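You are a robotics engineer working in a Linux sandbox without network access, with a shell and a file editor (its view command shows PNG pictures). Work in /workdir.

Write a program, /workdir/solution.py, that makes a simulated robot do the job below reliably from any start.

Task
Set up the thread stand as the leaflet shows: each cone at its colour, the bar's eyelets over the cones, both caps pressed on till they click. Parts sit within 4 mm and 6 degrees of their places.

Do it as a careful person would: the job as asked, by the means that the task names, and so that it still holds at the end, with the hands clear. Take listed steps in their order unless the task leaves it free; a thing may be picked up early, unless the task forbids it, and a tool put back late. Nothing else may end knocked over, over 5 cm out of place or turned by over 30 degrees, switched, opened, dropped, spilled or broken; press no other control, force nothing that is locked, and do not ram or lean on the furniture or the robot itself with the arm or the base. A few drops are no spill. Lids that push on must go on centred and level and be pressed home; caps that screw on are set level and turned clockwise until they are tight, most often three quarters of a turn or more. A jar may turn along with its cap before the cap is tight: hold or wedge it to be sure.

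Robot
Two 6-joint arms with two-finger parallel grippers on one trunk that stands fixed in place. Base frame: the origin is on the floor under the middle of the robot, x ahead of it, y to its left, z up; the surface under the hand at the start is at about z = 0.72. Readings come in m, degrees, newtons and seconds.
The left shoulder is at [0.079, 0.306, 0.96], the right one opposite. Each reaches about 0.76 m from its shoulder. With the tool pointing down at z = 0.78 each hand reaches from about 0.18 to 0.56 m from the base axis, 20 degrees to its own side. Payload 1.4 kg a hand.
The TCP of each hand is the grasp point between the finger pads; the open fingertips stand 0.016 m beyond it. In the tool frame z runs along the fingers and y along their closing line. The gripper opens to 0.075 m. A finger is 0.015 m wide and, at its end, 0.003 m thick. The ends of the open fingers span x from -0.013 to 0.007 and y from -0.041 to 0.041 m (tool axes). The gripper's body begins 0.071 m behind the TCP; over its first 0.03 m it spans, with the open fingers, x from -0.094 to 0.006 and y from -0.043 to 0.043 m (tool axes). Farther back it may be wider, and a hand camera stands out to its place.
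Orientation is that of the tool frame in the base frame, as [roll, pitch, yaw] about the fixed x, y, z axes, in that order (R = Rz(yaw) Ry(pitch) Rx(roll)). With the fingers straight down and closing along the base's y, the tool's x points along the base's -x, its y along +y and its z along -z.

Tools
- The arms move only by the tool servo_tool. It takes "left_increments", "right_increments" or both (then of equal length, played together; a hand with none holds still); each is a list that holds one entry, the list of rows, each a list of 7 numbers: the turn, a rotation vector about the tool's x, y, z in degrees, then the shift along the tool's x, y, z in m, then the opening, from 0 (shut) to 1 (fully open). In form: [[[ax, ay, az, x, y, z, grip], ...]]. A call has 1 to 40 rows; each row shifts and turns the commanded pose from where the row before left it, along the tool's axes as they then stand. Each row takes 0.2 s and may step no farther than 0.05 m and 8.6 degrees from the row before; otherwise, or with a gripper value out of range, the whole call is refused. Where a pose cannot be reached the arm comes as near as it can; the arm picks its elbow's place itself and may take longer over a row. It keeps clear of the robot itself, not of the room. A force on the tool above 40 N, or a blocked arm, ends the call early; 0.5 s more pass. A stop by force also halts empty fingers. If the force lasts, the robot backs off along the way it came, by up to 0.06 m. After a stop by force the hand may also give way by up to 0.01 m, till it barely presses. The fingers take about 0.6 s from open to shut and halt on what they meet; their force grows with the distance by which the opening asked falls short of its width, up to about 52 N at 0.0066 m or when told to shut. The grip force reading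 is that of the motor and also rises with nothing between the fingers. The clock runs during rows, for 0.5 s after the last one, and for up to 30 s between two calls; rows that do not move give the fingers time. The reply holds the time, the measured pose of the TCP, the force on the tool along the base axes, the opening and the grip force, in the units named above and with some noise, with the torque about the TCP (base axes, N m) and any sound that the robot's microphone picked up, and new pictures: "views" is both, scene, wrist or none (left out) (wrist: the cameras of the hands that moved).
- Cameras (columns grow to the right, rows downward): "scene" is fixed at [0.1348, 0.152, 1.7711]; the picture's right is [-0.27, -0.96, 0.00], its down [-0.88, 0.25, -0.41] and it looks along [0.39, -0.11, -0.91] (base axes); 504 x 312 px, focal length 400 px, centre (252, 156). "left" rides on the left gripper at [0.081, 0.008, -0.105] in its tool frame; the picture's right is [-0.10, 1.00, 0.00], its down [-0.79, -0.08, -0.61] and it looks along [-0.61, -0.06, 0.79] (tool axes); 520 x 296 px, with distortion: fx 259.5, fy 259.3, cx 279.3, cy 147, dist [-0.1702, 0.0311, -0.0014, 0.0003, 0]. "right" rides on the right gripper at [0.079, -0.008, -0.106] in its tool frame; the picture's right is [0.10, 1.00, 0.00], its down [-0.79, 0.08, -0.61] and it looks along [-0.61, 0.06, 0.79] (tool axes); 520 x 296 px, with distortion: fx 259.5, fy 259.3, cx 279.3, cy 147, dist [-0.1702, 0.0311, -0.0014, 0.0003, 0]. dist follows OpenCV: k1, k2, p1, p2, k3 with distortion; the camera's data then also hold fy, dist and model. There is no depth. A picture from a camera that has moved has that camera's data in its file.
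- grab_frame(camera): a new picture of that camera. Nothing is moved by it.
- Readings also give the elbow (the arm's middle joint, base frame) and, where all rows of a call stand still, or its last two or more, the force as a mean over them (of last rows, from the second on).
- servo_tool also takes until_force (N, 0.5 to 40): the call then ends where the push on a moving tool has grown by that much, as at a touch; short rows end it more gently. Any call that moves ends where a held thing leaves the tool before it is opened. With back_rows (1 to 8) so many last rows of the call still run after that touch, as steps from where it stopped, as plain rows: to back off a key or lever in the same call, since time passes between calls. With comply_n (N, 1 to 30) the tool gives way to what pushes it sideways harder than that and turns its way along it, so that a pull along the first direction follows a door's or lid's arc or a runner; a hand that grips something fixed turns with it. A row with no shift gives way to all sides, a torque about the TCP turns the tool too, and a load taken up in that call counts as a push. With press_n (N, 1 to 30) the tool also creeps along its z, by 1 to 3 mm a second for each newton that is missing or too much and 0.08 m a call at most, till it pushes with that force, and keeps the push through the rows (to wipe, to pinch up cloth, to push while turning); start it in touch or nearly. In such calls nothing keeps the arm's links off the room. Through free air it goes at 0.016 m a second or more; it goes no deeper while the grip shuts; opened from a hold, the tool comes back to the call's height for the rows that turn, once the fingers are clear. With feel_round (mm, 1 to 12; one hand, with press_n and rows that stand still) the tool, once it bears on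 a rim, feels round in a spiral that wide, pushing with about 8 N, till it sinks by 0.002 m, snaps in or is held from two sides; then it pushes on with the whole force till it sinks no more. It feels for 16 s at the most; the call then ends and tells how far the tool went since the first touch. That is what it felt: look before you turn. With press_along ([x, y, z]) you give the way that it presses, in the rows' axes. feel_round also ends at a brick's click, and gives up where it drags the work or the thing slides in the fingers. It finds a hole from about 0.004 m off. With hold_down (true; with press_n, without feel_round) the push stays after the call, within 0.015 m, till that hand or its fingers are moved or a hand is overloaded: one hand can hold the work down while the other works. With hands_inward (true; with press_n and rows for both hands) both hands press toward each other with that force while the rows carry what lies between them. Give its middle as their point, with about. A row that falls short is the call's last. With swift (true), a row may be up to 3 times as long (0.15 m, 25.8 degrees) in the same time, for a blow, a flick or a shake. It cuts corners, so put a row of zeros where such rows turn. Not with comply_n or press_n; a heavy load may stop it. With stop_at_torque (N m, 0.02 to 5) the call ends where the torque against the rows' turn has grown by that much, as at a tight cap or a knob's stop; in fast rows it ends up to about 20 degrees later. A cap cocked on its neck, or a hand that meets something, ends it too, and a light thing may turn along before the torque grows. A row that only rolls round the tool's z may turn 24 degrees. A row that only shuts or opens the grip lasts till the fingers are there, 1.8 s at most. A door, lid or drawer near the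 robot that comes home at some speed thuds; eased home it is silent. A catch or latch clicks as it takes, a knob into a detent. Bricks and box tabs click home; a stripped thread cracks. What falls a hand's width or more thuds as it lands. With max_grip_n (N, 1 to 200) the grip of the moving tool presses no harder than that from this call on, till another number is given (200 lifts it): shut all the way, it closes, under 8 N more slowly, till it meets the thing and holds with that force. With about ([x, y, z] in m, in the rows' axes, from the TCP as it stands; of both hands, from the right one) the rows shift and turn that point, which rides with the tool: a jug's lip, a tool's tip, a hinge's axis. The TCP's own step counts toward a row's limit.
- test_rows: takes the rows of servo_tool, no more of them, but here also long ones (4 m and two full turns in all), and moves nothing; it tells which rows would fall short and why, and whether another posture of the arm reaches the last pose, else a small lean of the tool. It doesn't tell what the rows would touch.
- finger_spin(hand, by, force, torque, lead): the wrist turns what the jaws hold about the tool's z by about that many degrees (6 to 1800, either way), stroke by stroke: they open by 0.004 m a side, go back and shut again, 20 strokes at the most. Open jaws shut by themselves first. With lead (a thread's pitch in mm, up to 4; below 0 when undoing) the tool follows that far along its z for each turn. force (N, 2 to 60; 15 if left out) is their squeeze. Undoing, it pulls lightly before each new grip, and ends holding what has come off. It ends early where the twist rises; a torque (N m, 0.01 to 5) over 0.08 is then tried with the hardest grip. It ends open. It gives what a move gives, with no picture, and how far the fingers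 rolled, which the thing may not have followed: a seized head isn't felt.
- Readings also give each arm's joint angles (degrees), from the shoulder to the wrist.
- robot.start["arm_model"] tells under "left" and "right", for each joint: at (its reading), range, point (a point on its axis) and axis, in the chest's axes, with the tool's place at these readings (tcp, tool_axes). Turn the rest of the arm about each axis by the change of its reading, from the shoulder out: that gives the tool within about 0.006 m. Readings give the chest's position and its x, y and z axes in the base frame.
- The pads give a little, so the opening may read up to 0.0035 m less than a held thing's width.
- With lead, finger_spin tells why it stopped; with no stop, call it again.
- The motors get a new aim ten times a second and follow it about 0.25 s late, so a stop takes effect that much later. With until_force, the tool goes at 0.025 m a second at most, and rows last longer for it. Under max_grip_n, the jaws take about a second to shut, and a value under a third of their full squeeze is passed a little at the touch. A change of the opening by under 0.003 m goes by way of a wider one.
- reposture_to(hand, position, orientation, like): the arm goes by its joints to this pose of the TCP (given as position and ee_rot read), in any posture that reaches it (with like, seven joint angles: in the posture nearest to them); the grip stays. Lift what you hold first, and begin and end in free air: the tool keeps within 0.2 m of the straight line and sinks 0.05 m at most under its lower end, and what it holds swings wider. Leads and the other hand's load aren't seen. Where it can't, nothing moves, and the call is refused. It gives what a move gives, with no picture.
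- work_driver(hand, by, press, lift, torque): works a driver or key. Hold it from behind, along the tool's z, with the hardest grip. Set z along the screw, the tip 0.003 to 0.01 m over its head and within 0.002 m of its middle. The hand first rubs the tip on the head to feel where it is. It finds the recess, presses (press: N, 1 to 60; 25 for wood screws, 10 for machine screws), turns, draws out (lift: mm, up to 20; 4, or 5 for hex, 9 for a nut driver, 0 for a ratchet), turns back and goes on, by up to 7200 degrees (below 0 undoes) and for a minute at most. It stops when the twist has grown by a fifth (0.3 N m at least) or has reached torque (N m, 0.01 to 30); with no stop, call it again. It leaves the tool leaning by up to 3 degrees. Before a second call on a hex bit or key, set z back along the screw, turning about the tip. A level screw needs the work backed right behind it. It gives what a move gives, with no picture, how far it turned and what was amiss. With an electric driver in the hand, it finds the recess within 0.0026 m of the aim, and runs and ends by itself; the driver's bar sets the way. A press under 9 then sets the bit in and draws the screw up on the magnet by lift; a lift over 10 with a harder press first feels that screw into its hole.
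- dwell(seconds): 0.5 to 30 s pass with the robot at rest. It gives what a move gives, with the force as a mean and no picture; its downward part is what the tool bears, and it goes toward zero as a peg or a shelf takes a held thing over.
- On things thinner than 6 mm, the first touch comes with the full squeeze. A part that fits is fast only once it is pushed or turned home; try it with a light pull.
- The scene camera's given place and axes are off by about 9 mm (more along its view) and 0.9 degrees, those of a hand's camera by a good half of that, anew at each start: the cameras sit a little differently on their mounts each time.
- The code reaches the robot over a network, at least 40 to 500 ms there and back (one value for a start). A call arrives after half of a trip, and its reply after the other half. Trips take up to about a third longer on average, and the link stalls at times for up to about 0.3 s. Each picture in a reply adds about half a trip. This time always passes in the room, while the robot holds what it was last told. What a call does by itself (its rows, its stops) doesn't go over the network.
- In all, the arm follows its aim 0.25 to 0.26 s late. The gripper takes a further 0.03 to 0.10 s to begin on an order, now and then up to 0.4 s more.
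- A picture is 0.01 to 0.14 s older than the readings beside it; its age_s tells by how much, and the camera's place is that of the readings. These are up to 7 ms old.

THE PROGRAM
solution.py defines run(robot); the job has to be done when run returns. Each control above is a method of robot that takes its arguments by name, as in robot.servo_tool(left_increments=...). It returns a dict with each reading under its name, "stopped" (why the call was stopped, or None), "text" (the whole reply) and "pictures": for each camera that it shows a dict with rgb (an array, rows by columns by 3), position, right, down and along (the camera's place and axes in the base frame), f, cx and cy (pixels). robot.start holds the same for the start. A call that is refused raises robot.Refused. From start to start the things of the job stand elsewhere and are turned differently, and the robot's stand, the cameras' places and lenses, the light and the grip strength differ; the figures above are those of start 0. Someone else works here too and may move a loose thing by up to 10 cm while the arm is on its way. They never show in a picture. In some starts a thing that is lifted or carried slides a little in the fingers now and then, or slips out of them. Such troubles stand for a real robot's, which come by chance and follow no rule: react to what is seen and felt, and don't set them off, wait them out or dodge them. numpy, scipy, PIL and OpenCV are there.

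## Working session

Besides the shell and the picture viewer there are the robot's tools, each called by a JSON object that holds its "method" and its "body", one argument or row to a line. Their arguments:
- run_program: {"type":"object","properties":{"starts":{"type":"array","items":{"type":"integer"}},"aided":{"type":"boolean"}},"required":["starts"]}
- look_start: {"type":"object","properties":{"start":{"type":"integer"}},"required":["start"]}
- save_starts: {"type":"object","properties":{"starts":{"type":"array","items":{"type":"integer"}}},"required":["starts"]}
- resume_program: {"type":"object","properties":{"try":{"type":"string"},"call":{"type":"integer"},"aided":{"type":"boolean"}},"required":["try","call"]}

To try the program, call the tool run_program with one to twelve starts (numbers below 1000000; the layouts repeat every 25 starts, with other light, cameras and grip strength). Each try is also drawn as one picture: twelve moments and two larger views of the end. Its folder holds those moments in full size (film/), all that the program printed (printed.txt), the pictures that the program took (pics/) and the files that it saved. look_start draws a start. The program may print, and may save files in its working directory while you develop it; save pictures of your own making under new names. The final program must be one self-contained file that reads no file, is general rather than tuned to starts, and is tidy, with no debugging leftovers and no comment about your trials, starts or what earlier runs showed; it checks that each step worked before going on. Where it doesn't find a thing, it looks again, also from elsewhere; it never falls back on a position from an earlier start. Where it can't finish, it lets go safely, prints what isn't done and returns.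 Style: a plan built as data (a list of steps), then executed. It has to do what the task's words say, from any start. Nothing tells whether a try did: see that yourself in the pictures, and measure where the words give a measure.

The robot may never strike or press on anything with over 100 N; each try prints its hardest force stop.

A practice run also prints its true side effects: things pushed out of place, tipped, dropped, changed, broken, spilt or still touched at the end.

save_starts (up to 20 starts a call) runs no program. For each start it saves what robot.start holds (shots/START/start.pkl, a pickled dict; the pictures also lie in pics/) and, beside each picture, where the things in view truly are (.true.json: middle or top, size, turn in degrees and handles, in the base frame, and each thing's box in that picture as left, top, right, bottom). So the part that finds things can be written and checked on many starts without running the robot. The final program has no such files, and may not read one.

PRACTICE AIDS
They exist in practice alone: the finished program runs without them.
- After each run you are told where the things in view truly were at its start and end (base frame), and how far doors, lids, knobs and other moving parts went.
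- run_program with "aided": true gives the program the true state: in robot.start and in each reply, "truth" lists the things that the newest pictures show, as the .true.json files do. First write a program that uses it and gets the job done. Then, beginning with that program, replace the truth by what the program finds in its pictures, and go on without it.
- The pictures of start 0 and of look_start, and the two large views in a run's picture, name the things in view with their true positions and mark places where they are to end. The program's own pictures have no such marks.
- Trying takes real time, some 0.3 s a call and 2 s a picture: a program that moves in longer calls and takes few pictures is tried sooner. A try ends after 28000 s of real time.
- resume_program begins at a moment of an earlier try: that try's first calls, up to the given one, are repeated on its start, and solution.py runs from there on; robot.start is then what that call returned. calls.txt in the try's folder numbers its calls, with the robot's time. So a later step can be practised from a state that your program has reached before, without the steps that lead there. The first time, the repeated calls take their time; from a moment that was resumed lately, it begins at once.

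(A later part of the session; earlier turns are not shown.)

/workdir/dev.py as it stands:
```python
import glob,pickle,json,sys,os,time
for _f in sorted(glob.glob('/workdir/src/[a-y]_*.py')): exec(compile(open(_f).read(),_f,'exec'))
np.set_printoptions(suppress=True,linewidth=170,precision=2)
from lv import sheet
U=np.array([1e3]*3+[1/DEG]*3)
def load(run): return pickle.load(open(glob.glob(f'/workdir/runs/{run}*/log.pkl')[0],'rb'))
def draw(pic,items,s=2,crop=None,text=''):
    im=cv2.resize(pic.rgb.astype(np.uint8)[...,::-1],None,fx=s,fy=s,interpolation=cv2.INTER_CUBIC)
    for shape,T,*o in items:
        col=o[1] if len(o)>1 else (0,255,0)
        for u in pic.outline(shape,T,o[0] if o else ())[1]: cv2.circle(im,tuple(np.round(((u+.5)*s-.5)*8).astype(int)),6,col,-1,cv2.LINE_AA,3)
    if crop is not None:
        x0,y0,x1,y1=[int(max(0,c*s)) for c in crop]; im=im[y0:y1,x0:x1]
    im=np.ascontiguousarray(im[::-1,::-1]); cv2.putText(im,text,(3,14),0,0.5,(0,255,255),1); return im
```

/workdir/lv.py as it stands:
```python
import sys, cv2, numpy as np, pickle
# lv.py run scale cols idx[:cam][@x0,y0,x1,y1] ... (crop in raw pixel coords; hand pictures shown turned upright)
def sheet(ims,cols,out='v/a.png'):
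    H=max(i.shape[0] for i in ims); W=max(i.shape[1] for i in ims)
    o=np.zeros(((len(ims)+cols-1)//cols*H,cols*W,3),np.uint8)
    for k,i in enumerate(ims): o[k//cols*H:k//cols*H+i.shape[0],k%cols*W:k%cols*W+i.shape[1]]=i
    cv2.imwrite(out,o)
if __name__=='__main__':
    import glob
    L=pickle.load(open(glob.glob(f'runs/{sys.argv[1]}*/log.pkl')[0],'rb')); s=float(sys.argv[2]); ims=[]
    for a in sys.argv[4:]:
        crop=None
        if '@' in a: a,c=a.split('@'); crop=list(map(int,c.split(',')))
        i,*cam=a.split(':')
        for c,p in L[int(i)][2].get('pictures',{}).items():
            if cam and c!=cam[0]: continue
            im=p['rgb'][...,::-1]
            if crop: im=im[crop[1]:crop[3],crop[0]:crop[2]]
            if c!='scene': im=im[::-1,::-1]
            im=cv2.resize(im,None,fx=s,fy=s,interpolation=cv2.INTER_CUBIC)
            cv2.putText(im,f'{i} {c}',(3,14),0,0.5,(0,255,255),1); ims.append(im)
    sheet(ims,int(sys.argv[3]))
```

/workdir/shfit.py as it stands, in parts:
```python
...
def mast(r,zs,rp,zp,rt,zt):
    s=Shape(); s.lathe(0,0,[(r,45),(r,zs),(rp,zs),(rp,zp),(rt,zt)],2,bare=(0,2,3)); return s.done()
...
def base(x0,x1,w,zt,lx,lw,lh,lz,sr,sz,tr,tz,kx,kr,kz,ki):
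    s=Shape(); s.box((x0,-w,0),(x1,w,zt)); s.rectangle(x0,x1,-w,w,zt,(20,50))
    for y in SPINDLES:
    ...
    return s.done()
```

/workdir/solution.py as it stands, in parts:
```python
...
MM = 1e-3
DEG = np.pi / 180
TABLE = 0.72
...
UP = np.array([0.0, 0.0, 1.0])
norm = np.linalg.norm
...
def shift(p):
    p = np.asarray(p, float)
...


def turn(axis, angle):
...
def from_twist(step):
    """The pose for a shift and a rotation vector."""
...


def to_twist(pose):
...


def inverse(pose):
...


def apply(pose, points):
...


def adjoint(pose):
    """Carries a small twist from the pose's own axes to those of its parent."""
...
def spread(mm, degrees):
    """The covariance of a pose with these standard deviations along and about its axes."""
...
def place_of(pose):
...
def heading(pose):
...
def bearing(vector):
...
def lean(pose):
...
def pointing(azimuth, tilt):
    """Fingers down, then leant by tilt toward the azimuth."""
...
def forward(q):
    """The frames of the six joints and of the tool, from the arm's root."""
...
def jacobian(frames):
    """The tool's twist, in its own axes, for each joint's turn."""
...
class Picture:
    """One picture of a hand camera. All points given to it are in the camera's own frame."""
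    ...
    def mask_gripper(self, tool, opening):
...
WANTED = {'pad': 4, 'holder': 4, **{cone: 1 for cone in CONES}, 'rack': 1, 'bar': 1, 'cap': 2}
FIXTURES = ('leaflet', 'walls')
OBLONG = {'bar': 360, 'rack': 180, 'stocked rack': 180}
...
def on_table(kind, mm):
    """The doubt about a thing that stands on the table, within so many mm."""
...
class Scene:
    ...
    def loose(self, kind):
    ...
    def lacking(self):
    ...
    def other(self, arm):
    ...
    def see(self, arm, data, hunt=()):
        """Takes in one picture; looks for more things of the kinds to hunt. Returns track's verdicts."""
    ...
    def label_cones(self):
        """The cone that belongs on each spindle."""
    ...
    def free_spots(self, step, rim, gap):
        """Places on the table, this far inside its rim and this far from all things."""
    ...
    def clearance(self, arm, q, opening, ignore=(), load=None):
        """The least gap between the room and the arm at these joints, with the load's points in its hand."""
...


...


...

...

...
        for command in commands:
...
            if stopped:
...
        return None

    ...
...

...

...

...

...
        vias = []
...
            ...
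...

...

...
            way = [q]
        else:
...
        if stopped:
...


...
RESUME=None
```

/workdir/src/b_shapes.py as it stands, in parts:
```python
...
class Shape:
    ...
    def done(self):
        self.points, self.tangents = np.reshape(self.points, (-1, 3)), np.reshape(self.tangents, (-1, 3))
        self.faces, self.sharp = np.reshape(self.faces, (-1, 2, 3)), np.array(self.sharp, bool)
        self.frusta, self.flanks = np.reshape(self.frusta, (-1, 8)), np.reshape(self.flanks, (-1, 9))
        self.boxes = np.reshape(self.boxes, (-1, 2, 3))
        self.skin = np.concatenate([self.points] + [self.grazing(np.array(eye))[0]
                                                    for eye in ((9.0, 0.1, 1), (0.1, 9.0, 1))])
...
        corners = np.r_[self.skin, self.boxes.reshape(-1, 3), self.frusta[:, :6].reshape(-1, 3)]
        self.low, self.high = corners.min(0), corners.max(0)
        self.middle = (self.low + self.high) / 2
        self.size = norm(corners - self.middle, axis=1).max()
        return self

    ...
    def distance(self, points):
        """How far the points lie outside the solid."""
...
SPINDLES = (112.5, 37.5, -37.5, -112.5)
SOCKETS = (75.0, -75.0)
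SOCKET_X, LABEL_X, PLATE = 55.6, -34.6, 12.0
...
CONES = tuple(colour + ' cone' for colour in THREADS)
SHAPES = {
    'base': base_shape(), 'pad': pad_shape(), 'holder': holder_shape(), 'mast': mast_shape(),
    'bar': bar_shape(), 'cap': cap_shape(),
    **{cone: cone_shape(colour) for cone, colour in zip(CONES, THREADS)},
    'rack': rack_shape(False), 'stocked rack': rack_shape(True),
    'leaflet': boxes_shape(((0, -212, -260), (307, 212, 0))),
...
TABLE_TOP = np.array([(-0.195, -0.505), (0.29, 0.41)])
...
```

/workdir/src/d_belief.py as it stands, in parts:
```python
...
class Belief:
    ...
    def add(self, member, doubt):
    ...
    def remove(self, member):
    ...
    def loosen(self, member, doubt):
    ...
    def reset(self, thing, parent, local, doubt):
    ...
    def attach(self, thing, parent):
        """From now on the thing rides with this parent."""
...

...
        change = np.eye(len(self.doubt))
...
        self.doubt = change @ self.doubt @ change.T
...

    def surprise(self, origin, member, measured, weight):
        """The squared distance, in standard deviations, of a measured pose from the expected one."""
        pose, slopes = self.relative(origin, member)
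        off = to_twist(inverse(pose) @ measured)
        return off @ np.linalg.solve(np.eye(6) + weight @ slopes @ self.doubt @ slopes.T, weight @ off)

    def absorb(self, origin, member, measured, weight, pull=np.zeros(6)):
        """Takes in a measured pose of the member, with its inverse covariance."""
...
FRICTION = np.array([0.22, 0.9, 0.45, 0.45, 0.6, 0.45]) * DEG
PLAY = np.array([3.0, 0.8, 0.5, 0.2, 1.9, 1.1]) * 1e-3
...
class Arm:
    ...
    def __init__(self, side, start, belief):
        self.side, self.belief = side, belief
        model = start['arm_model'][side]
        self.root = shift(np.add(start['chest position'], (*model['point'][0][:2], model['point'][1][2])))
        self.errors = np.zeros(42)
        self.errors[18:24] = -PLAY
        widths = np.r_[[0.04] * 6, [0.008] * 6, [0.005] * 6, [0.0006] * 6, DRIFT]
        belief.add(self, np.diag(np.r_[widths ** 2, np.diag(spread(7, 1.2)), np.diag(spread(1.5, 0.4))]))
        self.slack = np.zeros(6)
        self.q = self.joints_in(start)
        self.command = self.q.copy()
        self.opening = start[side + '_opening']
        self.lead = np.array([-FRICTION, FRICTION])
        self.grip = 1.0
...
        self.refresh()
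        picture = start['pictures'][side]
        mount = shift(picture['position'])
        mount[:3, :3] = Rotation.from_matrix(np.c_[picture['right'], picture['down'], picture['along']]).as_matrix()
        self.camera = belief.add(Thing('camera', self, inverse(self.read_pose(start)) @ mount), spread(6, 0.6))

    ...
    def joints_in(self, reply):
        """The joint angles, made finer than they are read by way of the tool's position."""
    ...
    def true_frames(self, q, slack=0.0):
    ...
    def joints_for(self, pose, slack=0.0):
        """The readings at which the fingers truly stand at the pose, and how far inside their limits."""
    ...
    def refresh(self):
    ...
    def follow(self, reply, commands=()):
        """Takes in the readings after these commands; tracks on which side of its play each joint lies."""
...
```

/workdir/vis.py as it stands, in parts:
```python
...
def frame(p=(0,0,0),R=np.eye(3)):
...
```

```bash
cd /workdir && cat > src/f_move.py <<'EOF'

# ---------------------------------------------------------------- moving

STIFFNESS = np.array([80.0, 80, 80, 10, 10, 10])
WIDEST = 0.075


class Mishap(Exception):
    """A step didn't go as planned."""


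def raised(pose, height):
    return shift(np.multiply.outer(height, UP)) @ pose


def eased(count):
    return (1 - np.cos(np.arange(1, count + 1) * np.pi / count)) / 2


def blended(a, b, shares):
    """Poses on the straight way from a to b."""
    return a @ from_twist(np.outer(shares, to_twist(inverse(a) @ b)))


class Mover:
    """Moves the arms by their joints, leading each joint by what its friction holds back."""

    def __init__(self, robot, scene):
        self.robot, self.scene = robot, scene
        self.reply = robot.start

    def play(self, arm, commands, **options):
        """Sends the joints through these commands. Returns why the robot stopped, if it did."""
        path = [arm.command]
        for command in commands:
            step = to_twist(inverse(forward(path[-1])[6]) @ forward(command)[6])
            count = int(max(norm(step[:3]) / 0.045, norm(step[3:]) / (7.5 * DEG))) + 1
            path += list(np.linspace(path[-1], command, count + 1)[1:])
        poses = forward(np.array(path))[:, 6]
        steps = [to_twist(step) for step in inverse(poses[:-1]) @ poses[1:]]
        rows = [[*map(float, step[3:] / DEG), *map(float, step[:3]), float(arm.grip)] for step in steps]
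        for first in range(0, len(rows), 40):
            self.reply = self.robot.servo_tool(**{arm.side + '_increments': [rows[first:first + 40]]}, **options)
            sent, stopped = path[first + 1:first + 41], self.reply['stopped']
            arm.follow(self.reply, [] if stopped else sent)
            arm.command = arm.q.copy() if stopped else sent[-1]
            if stopped:
                return stopped
        return None

    def look(self, arm, hunt=()):
        self.reply = self.robot.grab_frame(camera=arm.side)
        arm.follow(self.reply)
        return self.scene.see(arm, self.reply['pictures'][arm.side], hunt)

    def set_grip(self, arm, opening, **options):
        arm.grip = float(np.clip(opening / WIDEST, 0, 1))
        self.play(arm, [arm.command] * 2, **options)

    def trace(self, arm, path):
        """Follows a path of joint readings that begins where the arm is."""
        lead, slack, last, commands = np.clip(arm.command - arm.q, *(1.5 * arm.lead)), arm.slack, arm.q, []
        for q in path:
            lead = np.where(q > last, np.minimum(lead + 30 * (q - last), np.maximum(lead, arm.lead[1])),
                            np.maximum(lead + 30 * (q - last), np.minimum(lead, arm.lead[0])))
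            slack, last = np.clip(slack + (q - last) / (0.04 * DEG), -1, 1), q
            commands.append(q + lead + (slack - arm.slack) * PLAY)
        return self.play(arm, commands + commands[-1:])

    def glide(self, arm, *goals, pace=4 * MM):
        """Takes the fingers along straight lines through the goals."""
        poses, here = [], arm.pose
        for goal in goals:
            step = to_twist(inverse(here) @ goal)
            count = int(max(norm(step[:3]) / pace, norm(step[3:]) / (pace * 4))) + 3
            poses, here = poses + list(blended(here, goal, eased(count))), goal
        path, room = arm.joints_for(np.array(poses), arm.slack)
        if room.min() < -9 * DEG:
            raise Mishap('a place is out of reach')
        return self.trace(arm, path)

    def nudge(self, arm, points, wanted):
        """Brings points that ride with the hand over their places, by the wrist's light joints alone."""
        slopes = jacobian(arm.frames)[:, 3:]
        local = apply(inverse(arm.pose), points)
        moves = np.array([(arm.pose[:3, :3] @ (slopes[:3] + np.cross(slopes[3:].T, p).T))[:2] for p in local])
        moves = moves.reshape(-1, 3)
        cost = np.diag([0.03, 0.03, 0.03 if len(points) > 1 else 1]) ** 2
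        step = np.r_[0, 0, 0, np.linalg.solve(moves.T @ moves + cost, moves.T @ (wanted - points)[:, :2].ravel())]
        way = np.sign(step)
        lead = way * np.maximum(np.abs(np.where(way > 0, arm.lead[1], arm.lead[0])) * 0.9, way * (arm.command - arm.q))
        command = np.where(np.abs(step) > 0.07 * DEG, arm.q + step + lead + (way - arm.slack) * PLAY, arm.command)
        self.play(arm, [(arm.command + 2 * command) / 3, command, command])

    def bear(self, arm, point, force, rows=5):
        """Presses straight down at a point with so many newtons; 0 takes the push off again."""
        local = apply(inverse(arm.pose), point)
        push = arm.pose[:3, :3].T @ -UP
        torques = jacobian(arm.frames).T @ np.r_[push, np.cross(local, push)]
        command = arm.q + force * torques / STIFFNESS + FRICTION * np.tanh(20 * torques) * (force > 0)
        return self.play(arm, list(np.linspace(arm.command, command, rows + 1)[1:]) + [command])

    def route(self, arm, goal, opening, ignore=()):
        """Joint readings to pass through on a way to the goal that keeps clear of everything."""
        load = None if arm.held is None else apply(arm.held.local, arm.held.shape.hull)
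        ends = np.array([arm.q, goal])
        poses = arm.true_frames(ends)[:, 6]
        end_gaps = self.scene.clearance(arm, ends, opening, ignore, load)
        vias = []
        for end, pose in zip(ends, poses):
            inward = (place_of(arm.root) - place_of(pose)) * (1, 1, 0)
            moves = [up * UP + back * inward / norm(inward)
                     for up in (0, 0.03, 0.06, 0.1, 0.15) for back in (0, 0.05, 0.1, 0.17)]
            q, room = arm.joints_for(shift(moves[1:]) @ pose)
            vias.append([tuple(end)] + [tuple(via) for via in q[room > 0]])

        @functools.cache
        def tip(q):
            return place_of(arm.true_frames(np.array(q))[6])

        @functools.cache
        def spare(a, b):
            q = np.linspace(a, b, int(max(norm(tip(a) - tip(b)) / 0.012, np.abs(np.subtract(a, b)).max() / 0.08)) + 2)
            away = norm(place_of(arm.true_frames(q)[:, 6:]) - place_of(poses), axis=2)
            need = np.minimum((end_gaps - MM + 0.25 * away).min(1), 0.016)
            return (self.scene.clearance(arm, q, opening, ignore, load) - need).min()

        ways = [(tuple(arm.q), a, b, tuple(goal)) for a in vias[0] for b in vias[1]]
        ways.sort(key=lambda way: sum(norm(tip(a) - tip(b)) + 0.02 for a, b in zip(way, way[1:]) if a != b))
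        for allowance in (0, 5 * MM, 10 * MM):
            for way in ways:
                if all(spare(way[i], way[i + 1]) > -allowance for i in (0, 2, 1)):
                    return [np.array(b) for a, b in zip(way, way[1:]) if a != b]
        raise Mishap('there is no free way')

    def travel(self, arm, goal, opening=None, ignore=()):
        """Goes to a pose round whatever is in the way."""
        q, room = arm.joints_for(goal, arm.slack)
        if room < -6 * DEG:
            raise Mishap('a place is out of reach')
        if self.scene.base is None:
            way = [q]
        else:
            way = self.route(arm, q, max(arm.opening, opening or 0), ignore)
        if opening is not None:
            arm.grip = opening / WIDEST
        path = [arm.q]
        for via in way:
            step = to_twist(inverse(forward(path[-1])[6]) @ forward(via)[6])
            count = int(max(norm(step[:3]) / 0.02, norm(step[3:]) / (4 * DEG))) + 3
            path += list(path[-1] + np.outer(eased(count), via - path[-1])) + [via]
        stopped = self.trace(arm, path[1:] or path)
        if stopped:
            raise Mishap(stopped)

EOF
cat > src/g_plan.py <<'EOF'

# ---------------------------------------------------------------- choosing how to hold a part

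# In mm: the point of the part that is gripped, where that lies in the tool frame, and the width there.
Grip = namedtuple('Grip', 'point tool width azimuth force')
Choice = namedtuple('Choice', 'score arm grip hold pick put')

FINGERTIP = (1, 0, 11)
GRIPS = {
    'pad': [Grip((0, 0, 7.8), FINGERTIP, 51, None, 30)],
    'holder': [Grip((0, 0, 17), (0, 0, 9), 27, None, 30)],
    **{cone: [Grip((0, 0, 60), (-3, 0, 2), 40, None, 35)] for cone in CONES},
    'mast': [Grip((0, 0, height), (-2, 0, 4), 13.5, None, 200) for height in (148, 128)],
    'bar': [Grip((-31, y, 7.6), FINGERTIP, 3, 0, 200) for y in (-37.5, 37.5)]
    + [Grip((0, 0, 8.5), FINGERTIP, 22, azimuth, 200) for azimuth in (90, -90)],
    'cap': [Grip((0, 0, 10), FINGERTIP, 19, None, 200)],
}
TILTS = np.arange(10, 81, 5) * DEG
SWERVES = np.array([0, 8, -8, 16, -16, 28, -28, 42, -42, 60, -60]) * DEG
BACK_OFF = 0.05


def hold_for(grip, tilt):
    """The tool's pose in the part's frame."""
    return shift(np.array(grip.point) * MM) @ pointing((grip.azimuth or 0) * DEG, tilt) @ shift(-np.array(grip.tool) * MM)


def upright(pose):
    return shift(place_of(pose)) @ turn(Z, heading(pose))


def backed_off(tool, distance=BACK_OFF):
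    """The pose from which the fingers come in."""
    way = UP - tool[..., :3, 2]
    return shift(distance * way / norm(way, axis=-1, keepdims=True)) @ tool


def gape(grip):
    """How wide the fingers open to take a part."""
    return min(WIDEST, (grip.width + 20) * MM)


def rate_holds(scene, arm, grip, poses, rise, ignore, opening):
    """For each pose of a part and each tilt: how good the best stance of the arm is, and the part's pose then."""
    poses = poses[:, None, None]
    if grip.azimuth is None:
        swerves = SWERVES[:, None]
        poses = shift(place_of(poses)) @ turn(Z, bearing(place_of(poses) - place_of(arm.root)) + swerves)
    else:
        swerves = np.zeros((1, 1))
    tools = poses @ hold_for(grip, TILTS)
    q, room = arm.joints_for(np.stack([tools, raised(tools, rise / 2), raised(tools, rise), backed_off(tools)], -3))
    room, gap = room.min(-1), np.full(room.shape[:-1], -1.0)
    able = room > 0
    if able.any():
        gap[able] = scene.clearance(arm, q[able].reshape(-1, 6), opening, ignore).reshape(-1, 4).min(1)
    score = np.minimum(gap / 0.012, 1) + 0.4 * np.minimum(room / (15 * DEG), 1) - 0.25 * np.abs(swerves)
    score = np.where(able & (gap > 1.5 * MM), score, -9.0)
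    best = score.argmax(1)
    rows = np.arange(len(best))[:, None]
    return score.max(1), poses[rows, best, 0]


def tilt_cost(kind):
    return 0.3 * np.abs(TILTS - (50 if kind == 'mast' else 25) * DEG)


def lift_height(kind):
    return 0.05 if kind == 'mast' else 0.03


def rate_picks(scene, arm, grip, thing):
    scores, poses = rate_holds(scene, arm, grip, upright(thing.pose)[None], lift_height(thing.kind), [thing], gape(grip))
    return scores[0], poses[0]


def rate_seat(scene, arm, grip, seat, entry, ignore):
    scores, poses = rate_holds(scene, arm, grip, seat[None], entry + 0.015, ignore, (grip.width + 10) * MM)
    return scores[0], poses[0]


def direct_choice(scene, things, seat, entry):
    """The best way to take one of the things straight to the seat, and the thing; or None."""
    best, kind = None, things[0].kind
    for arm, grip in itertools.product(scene.arms, GRIPS[kind]):
        put_scores, puts = rate_seat(scene, arm, grip, seat, entry, things)
        for thing in things if put_scores.max() > -9 else ():
            pick_scores, picks = rate_picks(scene, arm, grip, thing)
            scores = pick_scores + put_scores - tilt_cost(kind) - 0.002 * abs(grip.point[2] - 148) * (kind == 'mast')
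            i = scores.argmax()
            if scores[i] > -3 and (best is None or scores[i] > best[0].score):
                best = Choice(scores[i], arm, grip, hold_for(grip, TILTS[i]), picks[i], puts[i]), thing
    return best


def relay_choice(scene, things, seat, entry):
    """A way to put one of the things down at a spot from which it can be taken to the seat."""
    best, kind = None, things[0].kind
    shape = SHAPES[kind]
    spots = scene.free_spots(0.04, 0.035, 0.02 + min(shape.size, 0.026))
    yaws = np.arange(0, 360, 30) if kind in OBLONG else np.zeros(1)
    spots = (shift(spots)[:, None] @ turn(Z, yaws * DEG)).reshape(-1, 4, 4)
    hulls = apply(spots, shape.hull)
    inside = apply(inverse(scene.base.pose), hulls)[..., :2]
    fits = ((inside > TABLE_TOP[0] + 0.012) & (inside < TABLE_TOP[1] - 0.012)).all((1, 2))
    spots = spots[fits & (scene.distance(hulls, things[:1] * (len(things) == 1)).min(1) > 0.018)]
    spots = spots[np.random.default_rng(2).permutation(len(spots))[:40]]
    if not len(spots):
        return None
    onward, spot_ratings = np.full(len(spots), -9.0), {}
    ways = list(itertools.product(scene.arms, GRIPS[kind]))
    for arm, grip in ways:
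        spot_ratings[arm, grip] = rate_holds(scene, arm, grip, spots, 0.03, things[:1] * (len(things) == 1), gape(grip))
        scores = spot_ratings[arm, grip][0] + rate_seat(scene, arm, grip, seat, entry, things)[0] - tilt_cost(kind)
        onward = np.maximum(onward, scores.max(1))
    for (arm, grip), thing in itertools.product(ways, things):
        put_scores, puts = spot_ratings[arm, grip]
        pick_scores, picks = rate_picks(scene, arm, grip, thing)
        scores = pick_scores + put_scores - tilt_cost(kind) + onward[:, None] + 0.3 * (grip.width > 5)
        spot, i = np.unravel_index(scores.argmax(), scores.shape)
        if scores[spot, i] > 0 and (best is None or scores[spot, i] > best[0].score):
            best = Choice(scores[spot, i], arm, grip, hold_for(grip, TILTS[i]), picks[i], puts[spot, i]), thing
    return best

EOF
cat > src/h_job.py <<'EOF'

# ---------------------------------------------------------------- the job

# A step brings a part to its seat. Heights in mm: of the seat over what carries it, and of the way down to it.
Step = namedtuple('Step', 'part index height entry')

PLAN = [
    [Step('pad', i, PLATE, 69) for i in range(4)],
    [Step('holder', i, PLATE + 8, 61) for i in range(4)],
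    [Step('cone', i, PLATE + 8, 61) for i in (3, 2, 1, 0)],
    [Step('mast', i, PLATE, 34) for i in (1, 0)],
    [Step('bar', 0, 164.3, 21.2)],
    [Step('cap', i, 176.3, 9.2) for i in (0, 1)],
]

# Where the hands go to look round: x, y, z, azimuth and tilt.
VIEWS = {
    'right': [(0.36, -0.13, 0.97, 30, 0), (0.40, -0.04, 0.93, 25, 5), (0.46, -0.30, 0.92, 0, 10),
              (0.33, -0.33, 0.94, -25, 0), (0.33, -0.29, 0.97, 0, -5)],
    'left': [(0.36, 0.15, 0.99, -25, 0), (0.42, 0.15, 0.98, 25, 25), (0.42, 0.30, 0.99, 5, 20),
             (0.30, 0.33, 0.98, 20, 5), (0.31, 0.29, 1.02, 0, 0)],
}
MORE_VIEWS = {
    'right': [(0.52, -0.36, 0.90, -12, 25), (0.52, -0.28, 0.90, 8, 25), (0.40, -0.37, 0.90, 12, 0),
              (0.27, -0.2, 0.92, 0, -10), (0.30, -0.02, 0.95, 15, -10)],
    'left': [(0.48, 0.33, 0.98, -10, 20), (0.27, 0.2, 0.98, 0, -10), (0.38, 0.36, 0.98, -20, 0)],
}
REST = {'right': (0.27, -0.31, 0.99, 0, 0), 'left': (0.27, 0.31, 1.0, 0, 0)}
HOVER = 5 * MM


def view_pose(view):
    return shift(view[:3]) @ pointing(view[3] * DEG, view[4] * DEG)


class Job:
    def __init__(self, robot):
        self.scene = Scene(robot.start)
        self.mover = Mover(robot, self.scene)
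        self.seated = {}
        self.surveyed = False

    def say(self, *words):
        pass

    def checkpoint(self):
        pass

    # -------- looking round

    def park(self, arm):
        rest = view_pose(REST[arm.side])
        if norm(place_of(arm.pose) - place_of(rest)) > 0.06:
            self.mover.travel(arm, rest)

    def tour(self, arm, views, enough=lambda: False):
        self.park(self.scene.other(arm))
        for view in views:
            if enough():
                return
            try:
                self.mover.travel(arm, view_pose(view), WIDEST)
            except Mishap:
                continue
            self.mover.look(arm, WANTED)
            self.say('view', view, self.scene.lacking())

    def survey(self):
        for arm in self.scene.arms:
            self.tour(arm, VIEWS[arm.side])
        self.search_on()
        self.surveyed = True

    def search_on(self):
        for arm in self.scene.arms:
            if self.scene.lacking():
                self.tour(arm, MORE_VIEWS[arm.side], lambda: not self.scene.lacking())

    # -------- seats

    def kind_for(self, step):
        return self.scene.label_cones()[step.index] if step.part == 'cone' else step.part

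    def carrier(self, step):
        """The thing that the part rides on, and the part's pose on it."""
        masts = [self.seated.get(('mast', i)) for i in range(2)]
        if step.part == 'cap':
            return masts[step.index], shift(step.height * MM * UP)
        if step.part == 'bar':
            a, b = (apply(inverse(self.scene.base.pose) @ mast.pose, step.height * MM * UP) for mast in masts)
            return self.scene.base, shift((a + b) / 2) @ turn(Z, bearing(a - b) - np.pi / 2)
        x, y = (SOCKET_X, SOCKETS[step.index]) if step.part == 'mast' else (0, SPINDLES[step.index])
        return self.scene.base, shift(np.array([x, y, step.height]) * MM)

    def seat(self, step):
        carrier, local = self.carrier(step)
        return carrier.pose @ local

    def mouths(self, step, thing):
        """Where the part's openings are, and the tips that they have to meet."""
        holes = np.array([(0, y, 0) for y in (SOCKETS if step.part == 'bar' else (0,))]) * MM
        return apply(thing.pose, holes), apply(self.seat(step), holes + step.entry * MM * UP)

    def tool_for(self, arm, step, height):
        """The tool's pose that holds the part upright, this far over the tips."""
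        seat, thing = self.seat(step), arm.held
        goal = shift(apply(seat, step.entry * MM * UP) + height * UP)
        return goal @ turn(Z, heading(seat if step.part == 'bar' else thing.pose)) @ inverse(thing.local)

    # -------- taking and leaving

    def sight(self, arm, thing):
        """Looks at a part that is about to be taken; it may have been moved meanwhile."""
        if self.mover.look(arm).get(thing):
            return
        if thing in self.scene.things:
            self.scene.belief.loosen(thing, on_table(thing.kind, 5))
            if self.mover.look(arm).get(thing):
                return
        if thing in self.scene.things and thing.parent is None:
            self.scene.remove(thing)
        raise Mishap(f'the {thing.kind} is not where it was')

    def pick(self, thing, choice):
        arm, mover, belief = choice.arm, self.mover, self.scene.belief
        yaw = heading(choice.pick) - (heading(thing.pose) if thing.kind in OBLONG else 0)

        def grasp():
            if thing.kind in OBLONG:
                return upright(thing.pose) @ turn(Z, yaw) @ choice.hold
            return shift(place_of(thing.pose) + choice.grip.point[2] * MM * (thing.pose[:3, 2] - UP)) @ turn(Z, yaw) @ choice.hold

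        self.park(self.scene.other(arm))
        mover.travel(arm, backed_off(grasp()), gape(choice.grip))
        self.sight(arm, thing)
        mover.glide(arm, backed_off(grasp(), 0.014), pace=6 * MM)
        mover.look(arm)
        for _ in range(4):
            mover.glide(arm, grasp())
            off = place_of(arm.pose) - place_of(grasp())
            self.say('grasp off', off / MM)
            if norm(off[:2]) < 1.5 * MM and -2.5 * MM < off[2] < 0.8 * MM:
                break
        if norm(off) > 6 * MM:
            mover.glide(arm, backed_off(arm.pose))
            raise Mishap(f'the fingers did not get round the {thing.kind}')
        mover.set_grip(arm, 0, max_grip_n=choice.grip.force)
        self.say('opening', arm.opening / MM)
        if not self.gripping(arm, choice.grip):
            mover.set_grip(arm, gape(choice.grip))
            belief.loosen(thing, on_table(thing.kind, 4))
            mover.glide(arm, backed_off(arm.pose))
            raise Mishap(f'the fingers missed the {thing.kind}')
        if thing.kind not in OBLONG:
            belief.spin(thing, yaw - heading(thing.pose))
        self.centre(arm, thing, choice.grip)
        mover.look(arm)
        belief.attach(thing, arm)
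        belief.loosen(thing, self.play_in_hand(choice.grip, 0.3, 0.8))
        arm.held, arm.hold = thing, choice.grip
        mover.glide(arm, raised(arm.pose, lift_height(thing.kind)))
        self.check_hold(arm)

    def centre(self, arm, thing, grip):
        """The closing fingers have drawn the part to their middle."""
        belief = self.scene.belief
        point = np.array(grip.point) * MM
        belief.loosen(thing, self.play_in_hand(grip, np.array([0.8, 3, 0.1]), np.array([1, 0.3, 2])))
        local = inverse(arm.pose) @ thing.pose
        across = local[1, :3]
        slope = np.r_[across, np.cross(point, across)]
        belief.absorb(arm, thing, shift((0, -apply(local, point)[1], 0)) @ local, np.outer(slope, slope) / (0.5 * MM) ** 2)

    @staticmethod
    def play_in_hand(grip, mm, degrees):
        """A doubt about a part's pose, given along and about the grip's own level axes."""
        carry = adjoint(shift(np.array(grip.point) * MM) @ turn(Z, (grip.azimuth or 0) * DEG))
        return carry @ spread(mm, degrees * np.array([1, 1, grip.azimuth is not None])) @ carry.T

    @staticmethod
    def gripping(arm, grip):
        return max(grip.width - 7, 0.15 * grip.width) < arm.opening / MM < grip.width + 5

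    def check_hold(self, arm):
        """Looks at the part in the hand, which may have slid or dropped out."""
        thing = arm.held
        for mm, degrees in ((0.15, 0.3), (2.5, 5), (6, 12)):
            self.scene.belief.loosen(thing, self.play_in_hand(arm.hold, mm * np.array([1, 0.1, 1]),
                                                              degrees * np.array([0.2, 1, 0.2])))
            verdict = self.mover.look(arm).get(thing)
            if not self.gripping(arm, arm.hold):
                break
            if verdict is not False:
                self.say('held', verdict, to_twist(inverse(hold_for(arm.hold, np.arccos(-arm.pose[2, 2]))) @ inverse(thing.local)) * UNITS)
                return
        raise Mishap(f'the {thing.kind} has slipped')

    def let_go(self, arm, parent, doubt):
        thing = arm.held
        self.scene.belief.attach(thing, parent)
        self.scene.belief.loosen(thing, doubt)
        arm.held = None
        self.mover.set_grip(arm, arm.opening + 0.012)
        self.mover.glide(arm, backed_off(arm.pose, 0.035), pace=5 * MM)

    def lower(self, arm, goal):
        """Takes the held part down to a pose. Returns how far over it the part stays."""
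        thing = arm.held
        for _ in range(3):
            before = place_of(thing.pose)[2]
            self.mover.glide(arm, goal() @ inverse(thing.local))
            left = place_of(thing.pose)[2] - place_of(goal())[2]
            self.say('lower', (place_of(thing.pose) - place_of(goal())) / MM)
            if left < 1.5 * MM or before - place_of(thing.pose)[2] < 0.5 * MM:
                break
        return left

    def put_down(self, arm, spot):
        """Sets the held part down on the table."""
        thing = arm.held
        self.mover.travel(arm, raised(spot, 0.025) @ inverse(thing.local))
        self.check_hold(arm)
        self.lower(arm, lambda: spot)
        self.let_go(arm, None, spread(0, 0))
        self.scene.belief.reset(thing, None, shift((*place_of(thing.pose)[:2], TABLE)) @ turn(Z, heading(thing.pose)),
                                on_table(thing.kind, 2))
        self.mover.look(arm)

    # -------- fitting a part

    def aim(self, arm, step, aside, within):
        """Holds the part just over the tips, and aside of them as told."""
        for _ in range(9):
            mouths, tips = self.mouths(step, arm.held)
            off = mouths - tips - aside
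            miss, height = norm(off[:, :2], axis=1).max(), off[:, 2].min()
            self.say('aim', off[0] / MM, '%.1f deg' % (lean(arm.held.pose) / DEG))
            if miss > 3 * MM or not 1.5 * MM < height < HOVER + 4 * MM or lean(arm.held.pose) > 2 * DEG:
                goal = shift(aside) @ self.tool_for(arm, step, HOVER)
                self.mover.glide(arm, *[raised(goal, 6 * MM)] * int(height < HOVER + 4 * MM), goal)
            elif miss > within:
                self.mover.nudge(arm, mouths, tips + aside)
            else:
                return

    def depth(self, arm, step):
        """How far the part has gone down past the tips."""
        mouths, tips = self.mouths(step, arm.held)
        return (tips - mouths)[:, 2].min()

    def engage(self, arm, step):
        """Goes down over the tips. True if the part has gone on."""
        reach = min(11 * MM, step.entry * MM)
        for _ in range(2):
            self.mover.glide(arm, raised(arm.pose, self.depth(arm, step) - reach), pace=2 * MM)
            self.say('engage', self.depth(arm, step) / MM, (np.subtract(*self.mouths(step, arm.held))[0] / MM), self.mover.reply[arm.side + '_wrist_force'])
            if self.depth(arm, step) > 0.6 * reach:
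                return True
        return False

    def fit(self, arm, step, put):
        thing, mover = arm.held, self.mover
        mover.travel(arm, raised(put, step.entry * MM + 0.018) @ inverse(thing.local))
        self.check_hold(arm)
        turns = np.arange(12) * 2.4
        tries = np.r_[np.zeros((2, 3)), np.c_[np.cos(turns), np.sin(turns), 0 * turns] * np.linspace(1.6, 3.6, 12)[:, None] * MM]
        for aside in tries:
            self.aim(arm, step, aside, 1.5 * MM)
            self.check_hold(arm)
            self.aim(arm, step, aside, 0.6 * MM)
            if self.engage(arm, step):
                break
            mover.glide(arm, raised(arm.pose, self.depth(arm, step) + 0.014))
        else:
            raise Mishap(f'the {thing.kind} does not go on')
        left = self.lower(arm, lambda: raised(self.tool_for(arm, step, -step.entry * MM), -MM) @ thing.local)
        if left > 4 * MM:
            mover.bear(arm, place_of(thing.pose), 6)
            mover.bear(arm, place_of(thing.pose), 0)
            self.say('pushed', self.depth(arm, step) / MM - step.entry)
        carrier, local = self.carrier(step)
        self.let_go(arm, carrier, spread(0, 0))
        local = local if step.part == 'bar' else local @ turn(Z, heading(thing.local))
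        self.scene.belief.reset(thing, carrier, local, spread(np.array([0.5, 0.5, 3]), np.array([0.7, 0.7, 0.3 * (step.part == 'bar')])))
        thing.seat = step
        self.seated[step.part, step.index] = thing
        verdict = mover.look(arm).get(thing)
        self.say('seated', verdict, to_twist(inverse(local) @ thing.local) * UNITS)

    # -------- the plan

    def choose(self, steps):
        """The first step that can be done straight away, else one whose part can be brought nearer."""
        for planner in (direct_choice, relay_choice):
            for step in steps:
                things = self.scene.loose(self.kind_for(step))
                found = things and planner(self.scene, things, upright(self.seat(step)), step.entry * MM)
                if found:
                    return step, planner is direct_choice, *found
        raise Mishap('no part for this step is in sight and in reach')

    def advance(self, steps):
        step, direct, choice, thing = self.choose(steps)
        self.say('==', step, direct, choice.arm.side, choice.grip.point, 'score %.2f' % choice.score, 'tilt %.0f' % (np.arccos(-choice.hold[2, 2]) / DEG),
                 place_of(thing.pose), 'az', heading(choice.pick) / DEG, heading(choice.put) / DEG)
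        self.pick(thing, choice)
        if direct:
            self.fit(choice.arm, step, choice.put)
        else:
            self.put_down(choice.arm, choice.put)

    def work(self):
        if not self.surveyed:
            self.survey()
        for stage in PLAN:
            while steps := [step for step in stage if (step.part, step.index) not in self.seated]:
                self.checkpoint()
                self.advance(steps)
        for arm in self.scene.arms:
            self.park(arm)


UNITS = np.array([1e3] * 3 + [1 / DEG] * 3)


def run(robot):
    Job(robot).work()
EOF
python - <<'EOF'
s=open('src/d_belief.py').read()
s=s.replace('''    def surprise(self''','''    def spin(self, thing, angle):
        """Turns the frame of a round thing about its axis, which changes nothing."""
        change = np.eye(len(self.doubt))
        change[np.ix_(thing.slots, thing.slots)] = adjoint(turn(Z, -angle))
        self.doubt = change @ self.doubt @ change.T
        thing.local = thing.local @ turn(Z, angle)

    def surprise(self''').replace("        self.held = None\n","        self.held = self.hold = None\n")
open('src/d_belief.py','w').write(s)
s=open('src/b_shapes.py').read()
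s=s.replace("        corners = np.r_[self.skin,","        self.hull = self.skin[::max(1, len(self.skin) // 70)]\n        corners = np.r_[self.skin,")
open('src/b_shapes.py','w').write(s)
EOF
cat > harness.py <<'EOF'

# ======== development harness (not part of the final program)
import pickle, os, sys, time, traceback, glob
np.set_printoptions(suppress=True, linewidth=170, precision=2)
class _Log:
    def __init__(s, robot): s.r = robot; s.start = robot.start; s.Refused = robot.Refused; s.log = [('start', {}, robot.start)]
    def __getattr__(s, n):
        f = getattr(s.r, n)
        def g(**k):
            r = f(**k); s.log.append((n, k, r))
            if r.get('stopped'): _say(None, 'STOPPED', r['stopped'])
            for l in r['text'].split('\n'):
                if any(w in l.lower() for w in ('sound', 'click', 'thud', 'heard', 'fell short', 'microphone')): _say(None, 'TEXT', l)
            return r
        return g
class _P(pickle.Pickler):
    def persistent_id(s, o):
        if isinstance(o, _Log): return 'robot'
        if isinstance(o, type) and o.__name__ in globals() and globals()[o.__name__] is o: return 'class ' + o.__name__
class _U(pickle.Unpickler):
    def persistent_load(s, i): return _G['robot'] if i == 'robot' else globals()[i[6:]]
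_G = dict(base=0, views=[], notes=[])
def _n(): return _G['base'] + len(_G['robot'].log) - 1
def _say(self, *w): print(_n(), *w, file=_G['out'], flush=True)
def _checkpoint(self):
    os.makedirs('ck', exist_ok=True); r = self.mover.reply; self.mover.reply = {k: v for k, v in r.items() if k != 'pictures'}
    with open('ck/%d.pkl' % _n(), 'wb') as f: _P(f).dump(self)
    _say(None, 'CHECKPOINT t=%.0f real=%.0f' % (r['time'], time.time() - _G['t0']))
_see = Scene.see
def _see2(self, arm, data, *a, **k):
    _G['notes'] = []; v = _see(self, arm, data, *a, **k)
    _G['views'].append(dict(n=_n(), side=arm.side, data=data, camera=arm.camera.pose.copy(), mount=arm.camera.local.copy(), opening=arm.opening, notes=_G['notes'],
        things=[(t.kind, t.pose.copy(), v.get(t), isinstance(t.parent, Arm), t.seat is not None) for t in self.things]))
    bad = [n for n in _G['notes'] if n[3] >= 0 and n[5] in [id(t) for t, x in v.items() if x is False]]
    if bad: _say(None, '   misses', [n[:5] for n in bad])
    return v
Scene.see = _see2; Job.say = _say; Job.checkpoint = _checkpoint
Scene.note = lambda s, t, f, b, sh: _G['notes'].append((t.kind, round(float(f.score), 2), f.count, round(float(b), 1), round(sh, 2), id(t)))
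def run(robot):
    robot = _G['robot'] = _Log(robot); _G['out'] = open('out.txt', 'w'); _G['t0'] = time.time()
    try:
        if RESUME:
            _G['base'] = RESUME[1]; job = _U(open('/workdir/runs/%s/ck/%d.pkl' % RESUME, 'rb')).load()
        else: job = Job(robot)
        job.work()
    except BaseException as e:
        traceback.print_exc(file=_G['out']); print('ENDED BY', repr(e)[:200])
    finally:
        pickle.dump([(n, k, {a: b for a, b in r.items() if a != 'pictures' or i == 0}) for i, (n, k, r) in enumerate(robot.log)], open('log.pkl', 'wb'))
        pickle.dump(_G['views'], open('views.pkl', 'wb')); _say(None, 'END real=%.0f' % (time.time() - _G['t0'])); _G['out'].close()
EOF
cat > build.py <<'EOF'
# build.py [final] | [RUN CALL] [extra.py]
import glob,sys
s=''.join(open(f).read() for f in sorted(glob.glob('/workdir/src/[a-y]_*.py')))
a=sys.argv[1:]; extra=''.join(open(x).read() for x in a if x.endswith('.py')); a=[x for x in a if not x.endswith('.py')]
if a!=['final']: s+=open('/workdir/harness.py').read()+'RESUME=%r\n'%((a[0],int(a[1])) if a else None,)+extra
open('/workdir/solution.py','w').write(s); compile(s,'s','exec')
EOF
cat > ov.py <<'EOF'
# ov.py RUN scale cols n[@x0,y0,x1,y1] ... : pictures with the believed outlines (green ok, red miss, blue unknown)
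exec(open("/workdir/dev.py").read())
def views(run): return pickle.load(open(glob.glob(f'/workdir/runs/{run}*/views.pkl')[0],'rb'))
def vpic(v):
    p=Picture(v['data']); p.mask_gripper(inverse(v['mount']),v['opening']); back=inverse(v['camera'])
    T=[(SHAPES[k],back@P,1.5*MM) for k,P,*_ in v['things']]
    return p,[(k,T[i][1],[t for j,t in enumerate(T) if j!=i],ok,held,seat) for i,(k,P,ok,held,seat) in enumerate(v['things']) if k not in FIXTURES]
if __name__=='__main__':
    V=views(sys.argv[1]); ims=[]
    for a in sys.argv[4:]:
        n,*c=a.split('@'); v=[v for v in V if v['n']<=int(n)][-1]; p,I=vpic(v); crop=None
        if c: x0,y0,x1,y1=map(int,c[0].split(',')); crop=(520-x1,296-y1,520-x0,296-y0)
        ims.append(draw(p,[(SHAPES[k],T,bl,{True:(0,255,0),False:(0,0,255),None:(255,128,0)}[ok]) for k,T,bl,ok,*_ in I],float(sys.argv[2]),crop,f"{v['n']} {v['side']}"))
    sheet(ims,int(sys.argv[3]))
EOF
python build.py && cat > t12.py <<'EOF'
exec(open("dev.py").read())
for run in sys.argv[1:]:
    L=load(run); R=type('R',(),{'start':L[0][2]}); J=Job(R); S=J.scene; A={a.side:a for a in S.arms}
    for i in [4,5,3,1,2,6,10,11,9,7,8,12]:
        r=L[i][2]; h=list(r['pictures'])[0]; a=A[h]; a.q=a.joints_in(L[i-1][2]); a.follow(r); S.see(a,r['pictures'][h],hunt=WANTED)
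    for a in S.arms: a.q=a.joints_for(view_pose(REST[a.side]))[0]; a.refresh()
    print(run,place_of(S.base.pose))
    for stage in PLAN:
        while steps:=[s for s in stage if (s.part,s.index) not in J.seated]:
            t0=time.time()
            try: step,direct,c,t=J.choose(steps)
            except Mishap as e:
                print('  FAIL',steps[0],[place_of(t.pose) for t in S.loose(J.kind_for(steps[0]))]); step=steps[0]; direct=True; t=(S.loose(J.kind_for(step)) or [S.add(J.kind_for(step),None,np.eye(4),spread(0,0))])[0]
            else: print('  ',step.part,step.index,'D' if direct else 'RELAY',c.arm.side,c.grip.point if step.part in('bar','mast') else '','%.2f tilt %.0f az %.0f %.0f  %.1fs'%(c.score,np.arccos(-c.hold[2,2])/DEG,heading(c.pick)/DEG,heading(c.put)/DEG,time.time()-t0),'' if direct else place_of(c.put),end=';')
            if direct: t.parent,t.local=J.carrier(step); t.seat=step; J.seated[step.part,step.index]=t
            else: t.local=c.put
        print()
EOF
python t12.py 008 009_start9 009_start19
```

```text
008 [0.5  0.02 0.72]
   pad 2 D right  1.88 tilt 15 az 8 33  0.9s ;   pad 3 D right  1.89 tilt 10 az -10 26  0.7s ;  FAIL Step(part='pad', index=0, height=12.0, entry=69) [array([ 0.68, -0.33,  0.72]), array([ 0.44, -0.42,  0.72])]
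  FAIL Step(part='pad', index=1, height=12.0, entry=69) [array([ 0.44, -0.42,  0.72])]

   holder 0 D left  2.52 tilt 15 az -51 -21  0.5s ;   holder 1 D right  2.51 tilt 25 az 5 39  0.4s ;   holder 2 D right  2.52 tilt 15 az -2 33  0.3s ;   holder 3 D right  2.52 tilt 15 az -15 26  0.2s ;
   cone 3 D left  2.71 tilt 35 az 7 -41  0.2s ;   cone 2 D left  2.80 tilt 25 az -3 -36  0.3s ;   cone 1 D left  2.80 tilt 25 az 14 -29  0.2s ;   cone 0 D left  2.80 tilt 25 az -1 -21  0.2s ;
   mast 1 D left (0, 0, 148) 2.80 tilt 50 az 7 -35  0.4s ;   mast 0 D left (0, 0, 148) 2.80 tilt 50 az -0 -22  0.3s ;
   bar 0 D left (-31, 37.5, 7.6) 2.80 tilt 25 az 8 0  0.1s ;
   cap 0 D left  2.05 tilt 30 az -61 -22  0.2s ;   cap 1 D right  2.04 tilt 30 az -3 27  0.2s ;
009_start9 [0.55 0.06 0.72]
   pad 0 RELAY left  4.64 tilt 45 az -36 -10  2.7s [0.55 0.35 0.72];   pad 0 D left  1.76 tilt 15 az 34 -14  0.3s ;   pad 1 RELAY left  3.33 tilt 50 az -55 -10  2.7s [0.55 0.35 0.72];   pad 1 D left  1.50 tilt 15 az 34 -22  0.2s ;  FAIL Step(part='pad', index=2, height=12.0, entry=69) [array([ 0.53, -0.4 ,  0.72]), array([ 0.7 , -0.26,  0.72])]
  FAIL Step(part='pad', index=3, height=12.0, entry=69) [array([ 0.7 , -0.26,  0.72])]

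   holder 0 D left  2.46 tilt 30 az -49 -14  0.4s ;   holder 1 D right  2.39 tilt 40 az -5 39  0.3s ;   holder 2 D right  2.36 tilt 45 az -14 34  0.2s ;  FAIL Step(part='holder', index=3, height=20.0, entry=61) [array([ 0.78, -0.36,  0.72])]

   cone 3 D left  2.72 tilt 40 az 8 -36  0.2s ;   cone 2 D left  2.77 tilt 30 az -9 -29  0.3s ;   cone 1 D left  2.80 tilt 25 az 18 -22  0.2s ;   cone 0 D left  2.80 tilt 25 az 3 -14  0.2s ;
   mast 1 D left (0, 0, 148) 2.77 tilt 55 az 4 -30  0.2s ;   mast 0 D left (0, 0, 148) 2.72 tilt 65 az 9 -16  0.2s ;
   bar 0 D left (-31, 37.5, 7.6) 2.75 tilt 35 az -0 -0  0.1s ;
   cap 1 D right  1.93 tilt 45 az 6 28  0.4s ;   cap 0 RELAY right  5.10 tilt 25 az -10 23  4.3s [ 0.47 -0.13  0.72];   cap 0 D left  2.00 tilt 35 az -46 -16  0.2s ;
009_start19 [ 0.55 -0.02  0.72]
   pad 3 D right  1.88 tilt 15 az -6 19  0.9s ;   pad 0 RELAY left  4.71 tilt 30 az -52 6  2.2s [0.5  0.35 0.72];   pad 0 D left  1.64 tilt 15 az 6 -23  0.2s ;  FAIL Step(part='pad', index=1, height=12.0, entry=69) [array([ 0.65, -0.41,  0.72]), array([ 0.74, -0.29,  0.72])]
  FAIL Step(part='pad', index=2, height=12.0, entry=69) [array([ 0.74, -0.29,  0.72])]

   holder 0 D right  2.39 tilt 40 az 7 39  0.4s ;   holder 1 D right  2.47 tilt 30 az -4 33  0.3s ;   holder 2 D right  2.51 tilt 20 az -26 26  0.3s ;   holder 3 D right  2.39 tilt 40 az -21 19  0.2s ;
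   cone 3 D left  2.55 tilt 50 az -31 -42  0.2s ;   cone 2 D right  2.69 tilt 40 az 52 18  0.3s ;   cone 1 D left  2.77 tilt 30 az -3 -30  0.2s ;   cone 0 D left  2.80 tilt 25 az -12 -23  0.2s ;
   mast 1 D left (0, 0, 148) 2.75 tilt 60 az 2 -36  0.2s ;   mast 0 D left (0, 0, 148) 2.75 tilt 60 az -4 -24  0.2s ;
   bar 0 RELAY right (0, 0, 8.5) 5.85 tilt 25 az 169 60  0.6s [ 0.59 -0.29  0.72];   bar 0 D right (-31, -37.5, 7.6) 2.75 tilt 35 az 60 1  0.0s ;
   cap 0 D left  1.93 tilt 45 az -56 -24  0.2s ;   cap 1 D right  1.96 tilt 40 az -13 21  0.1s ;
```

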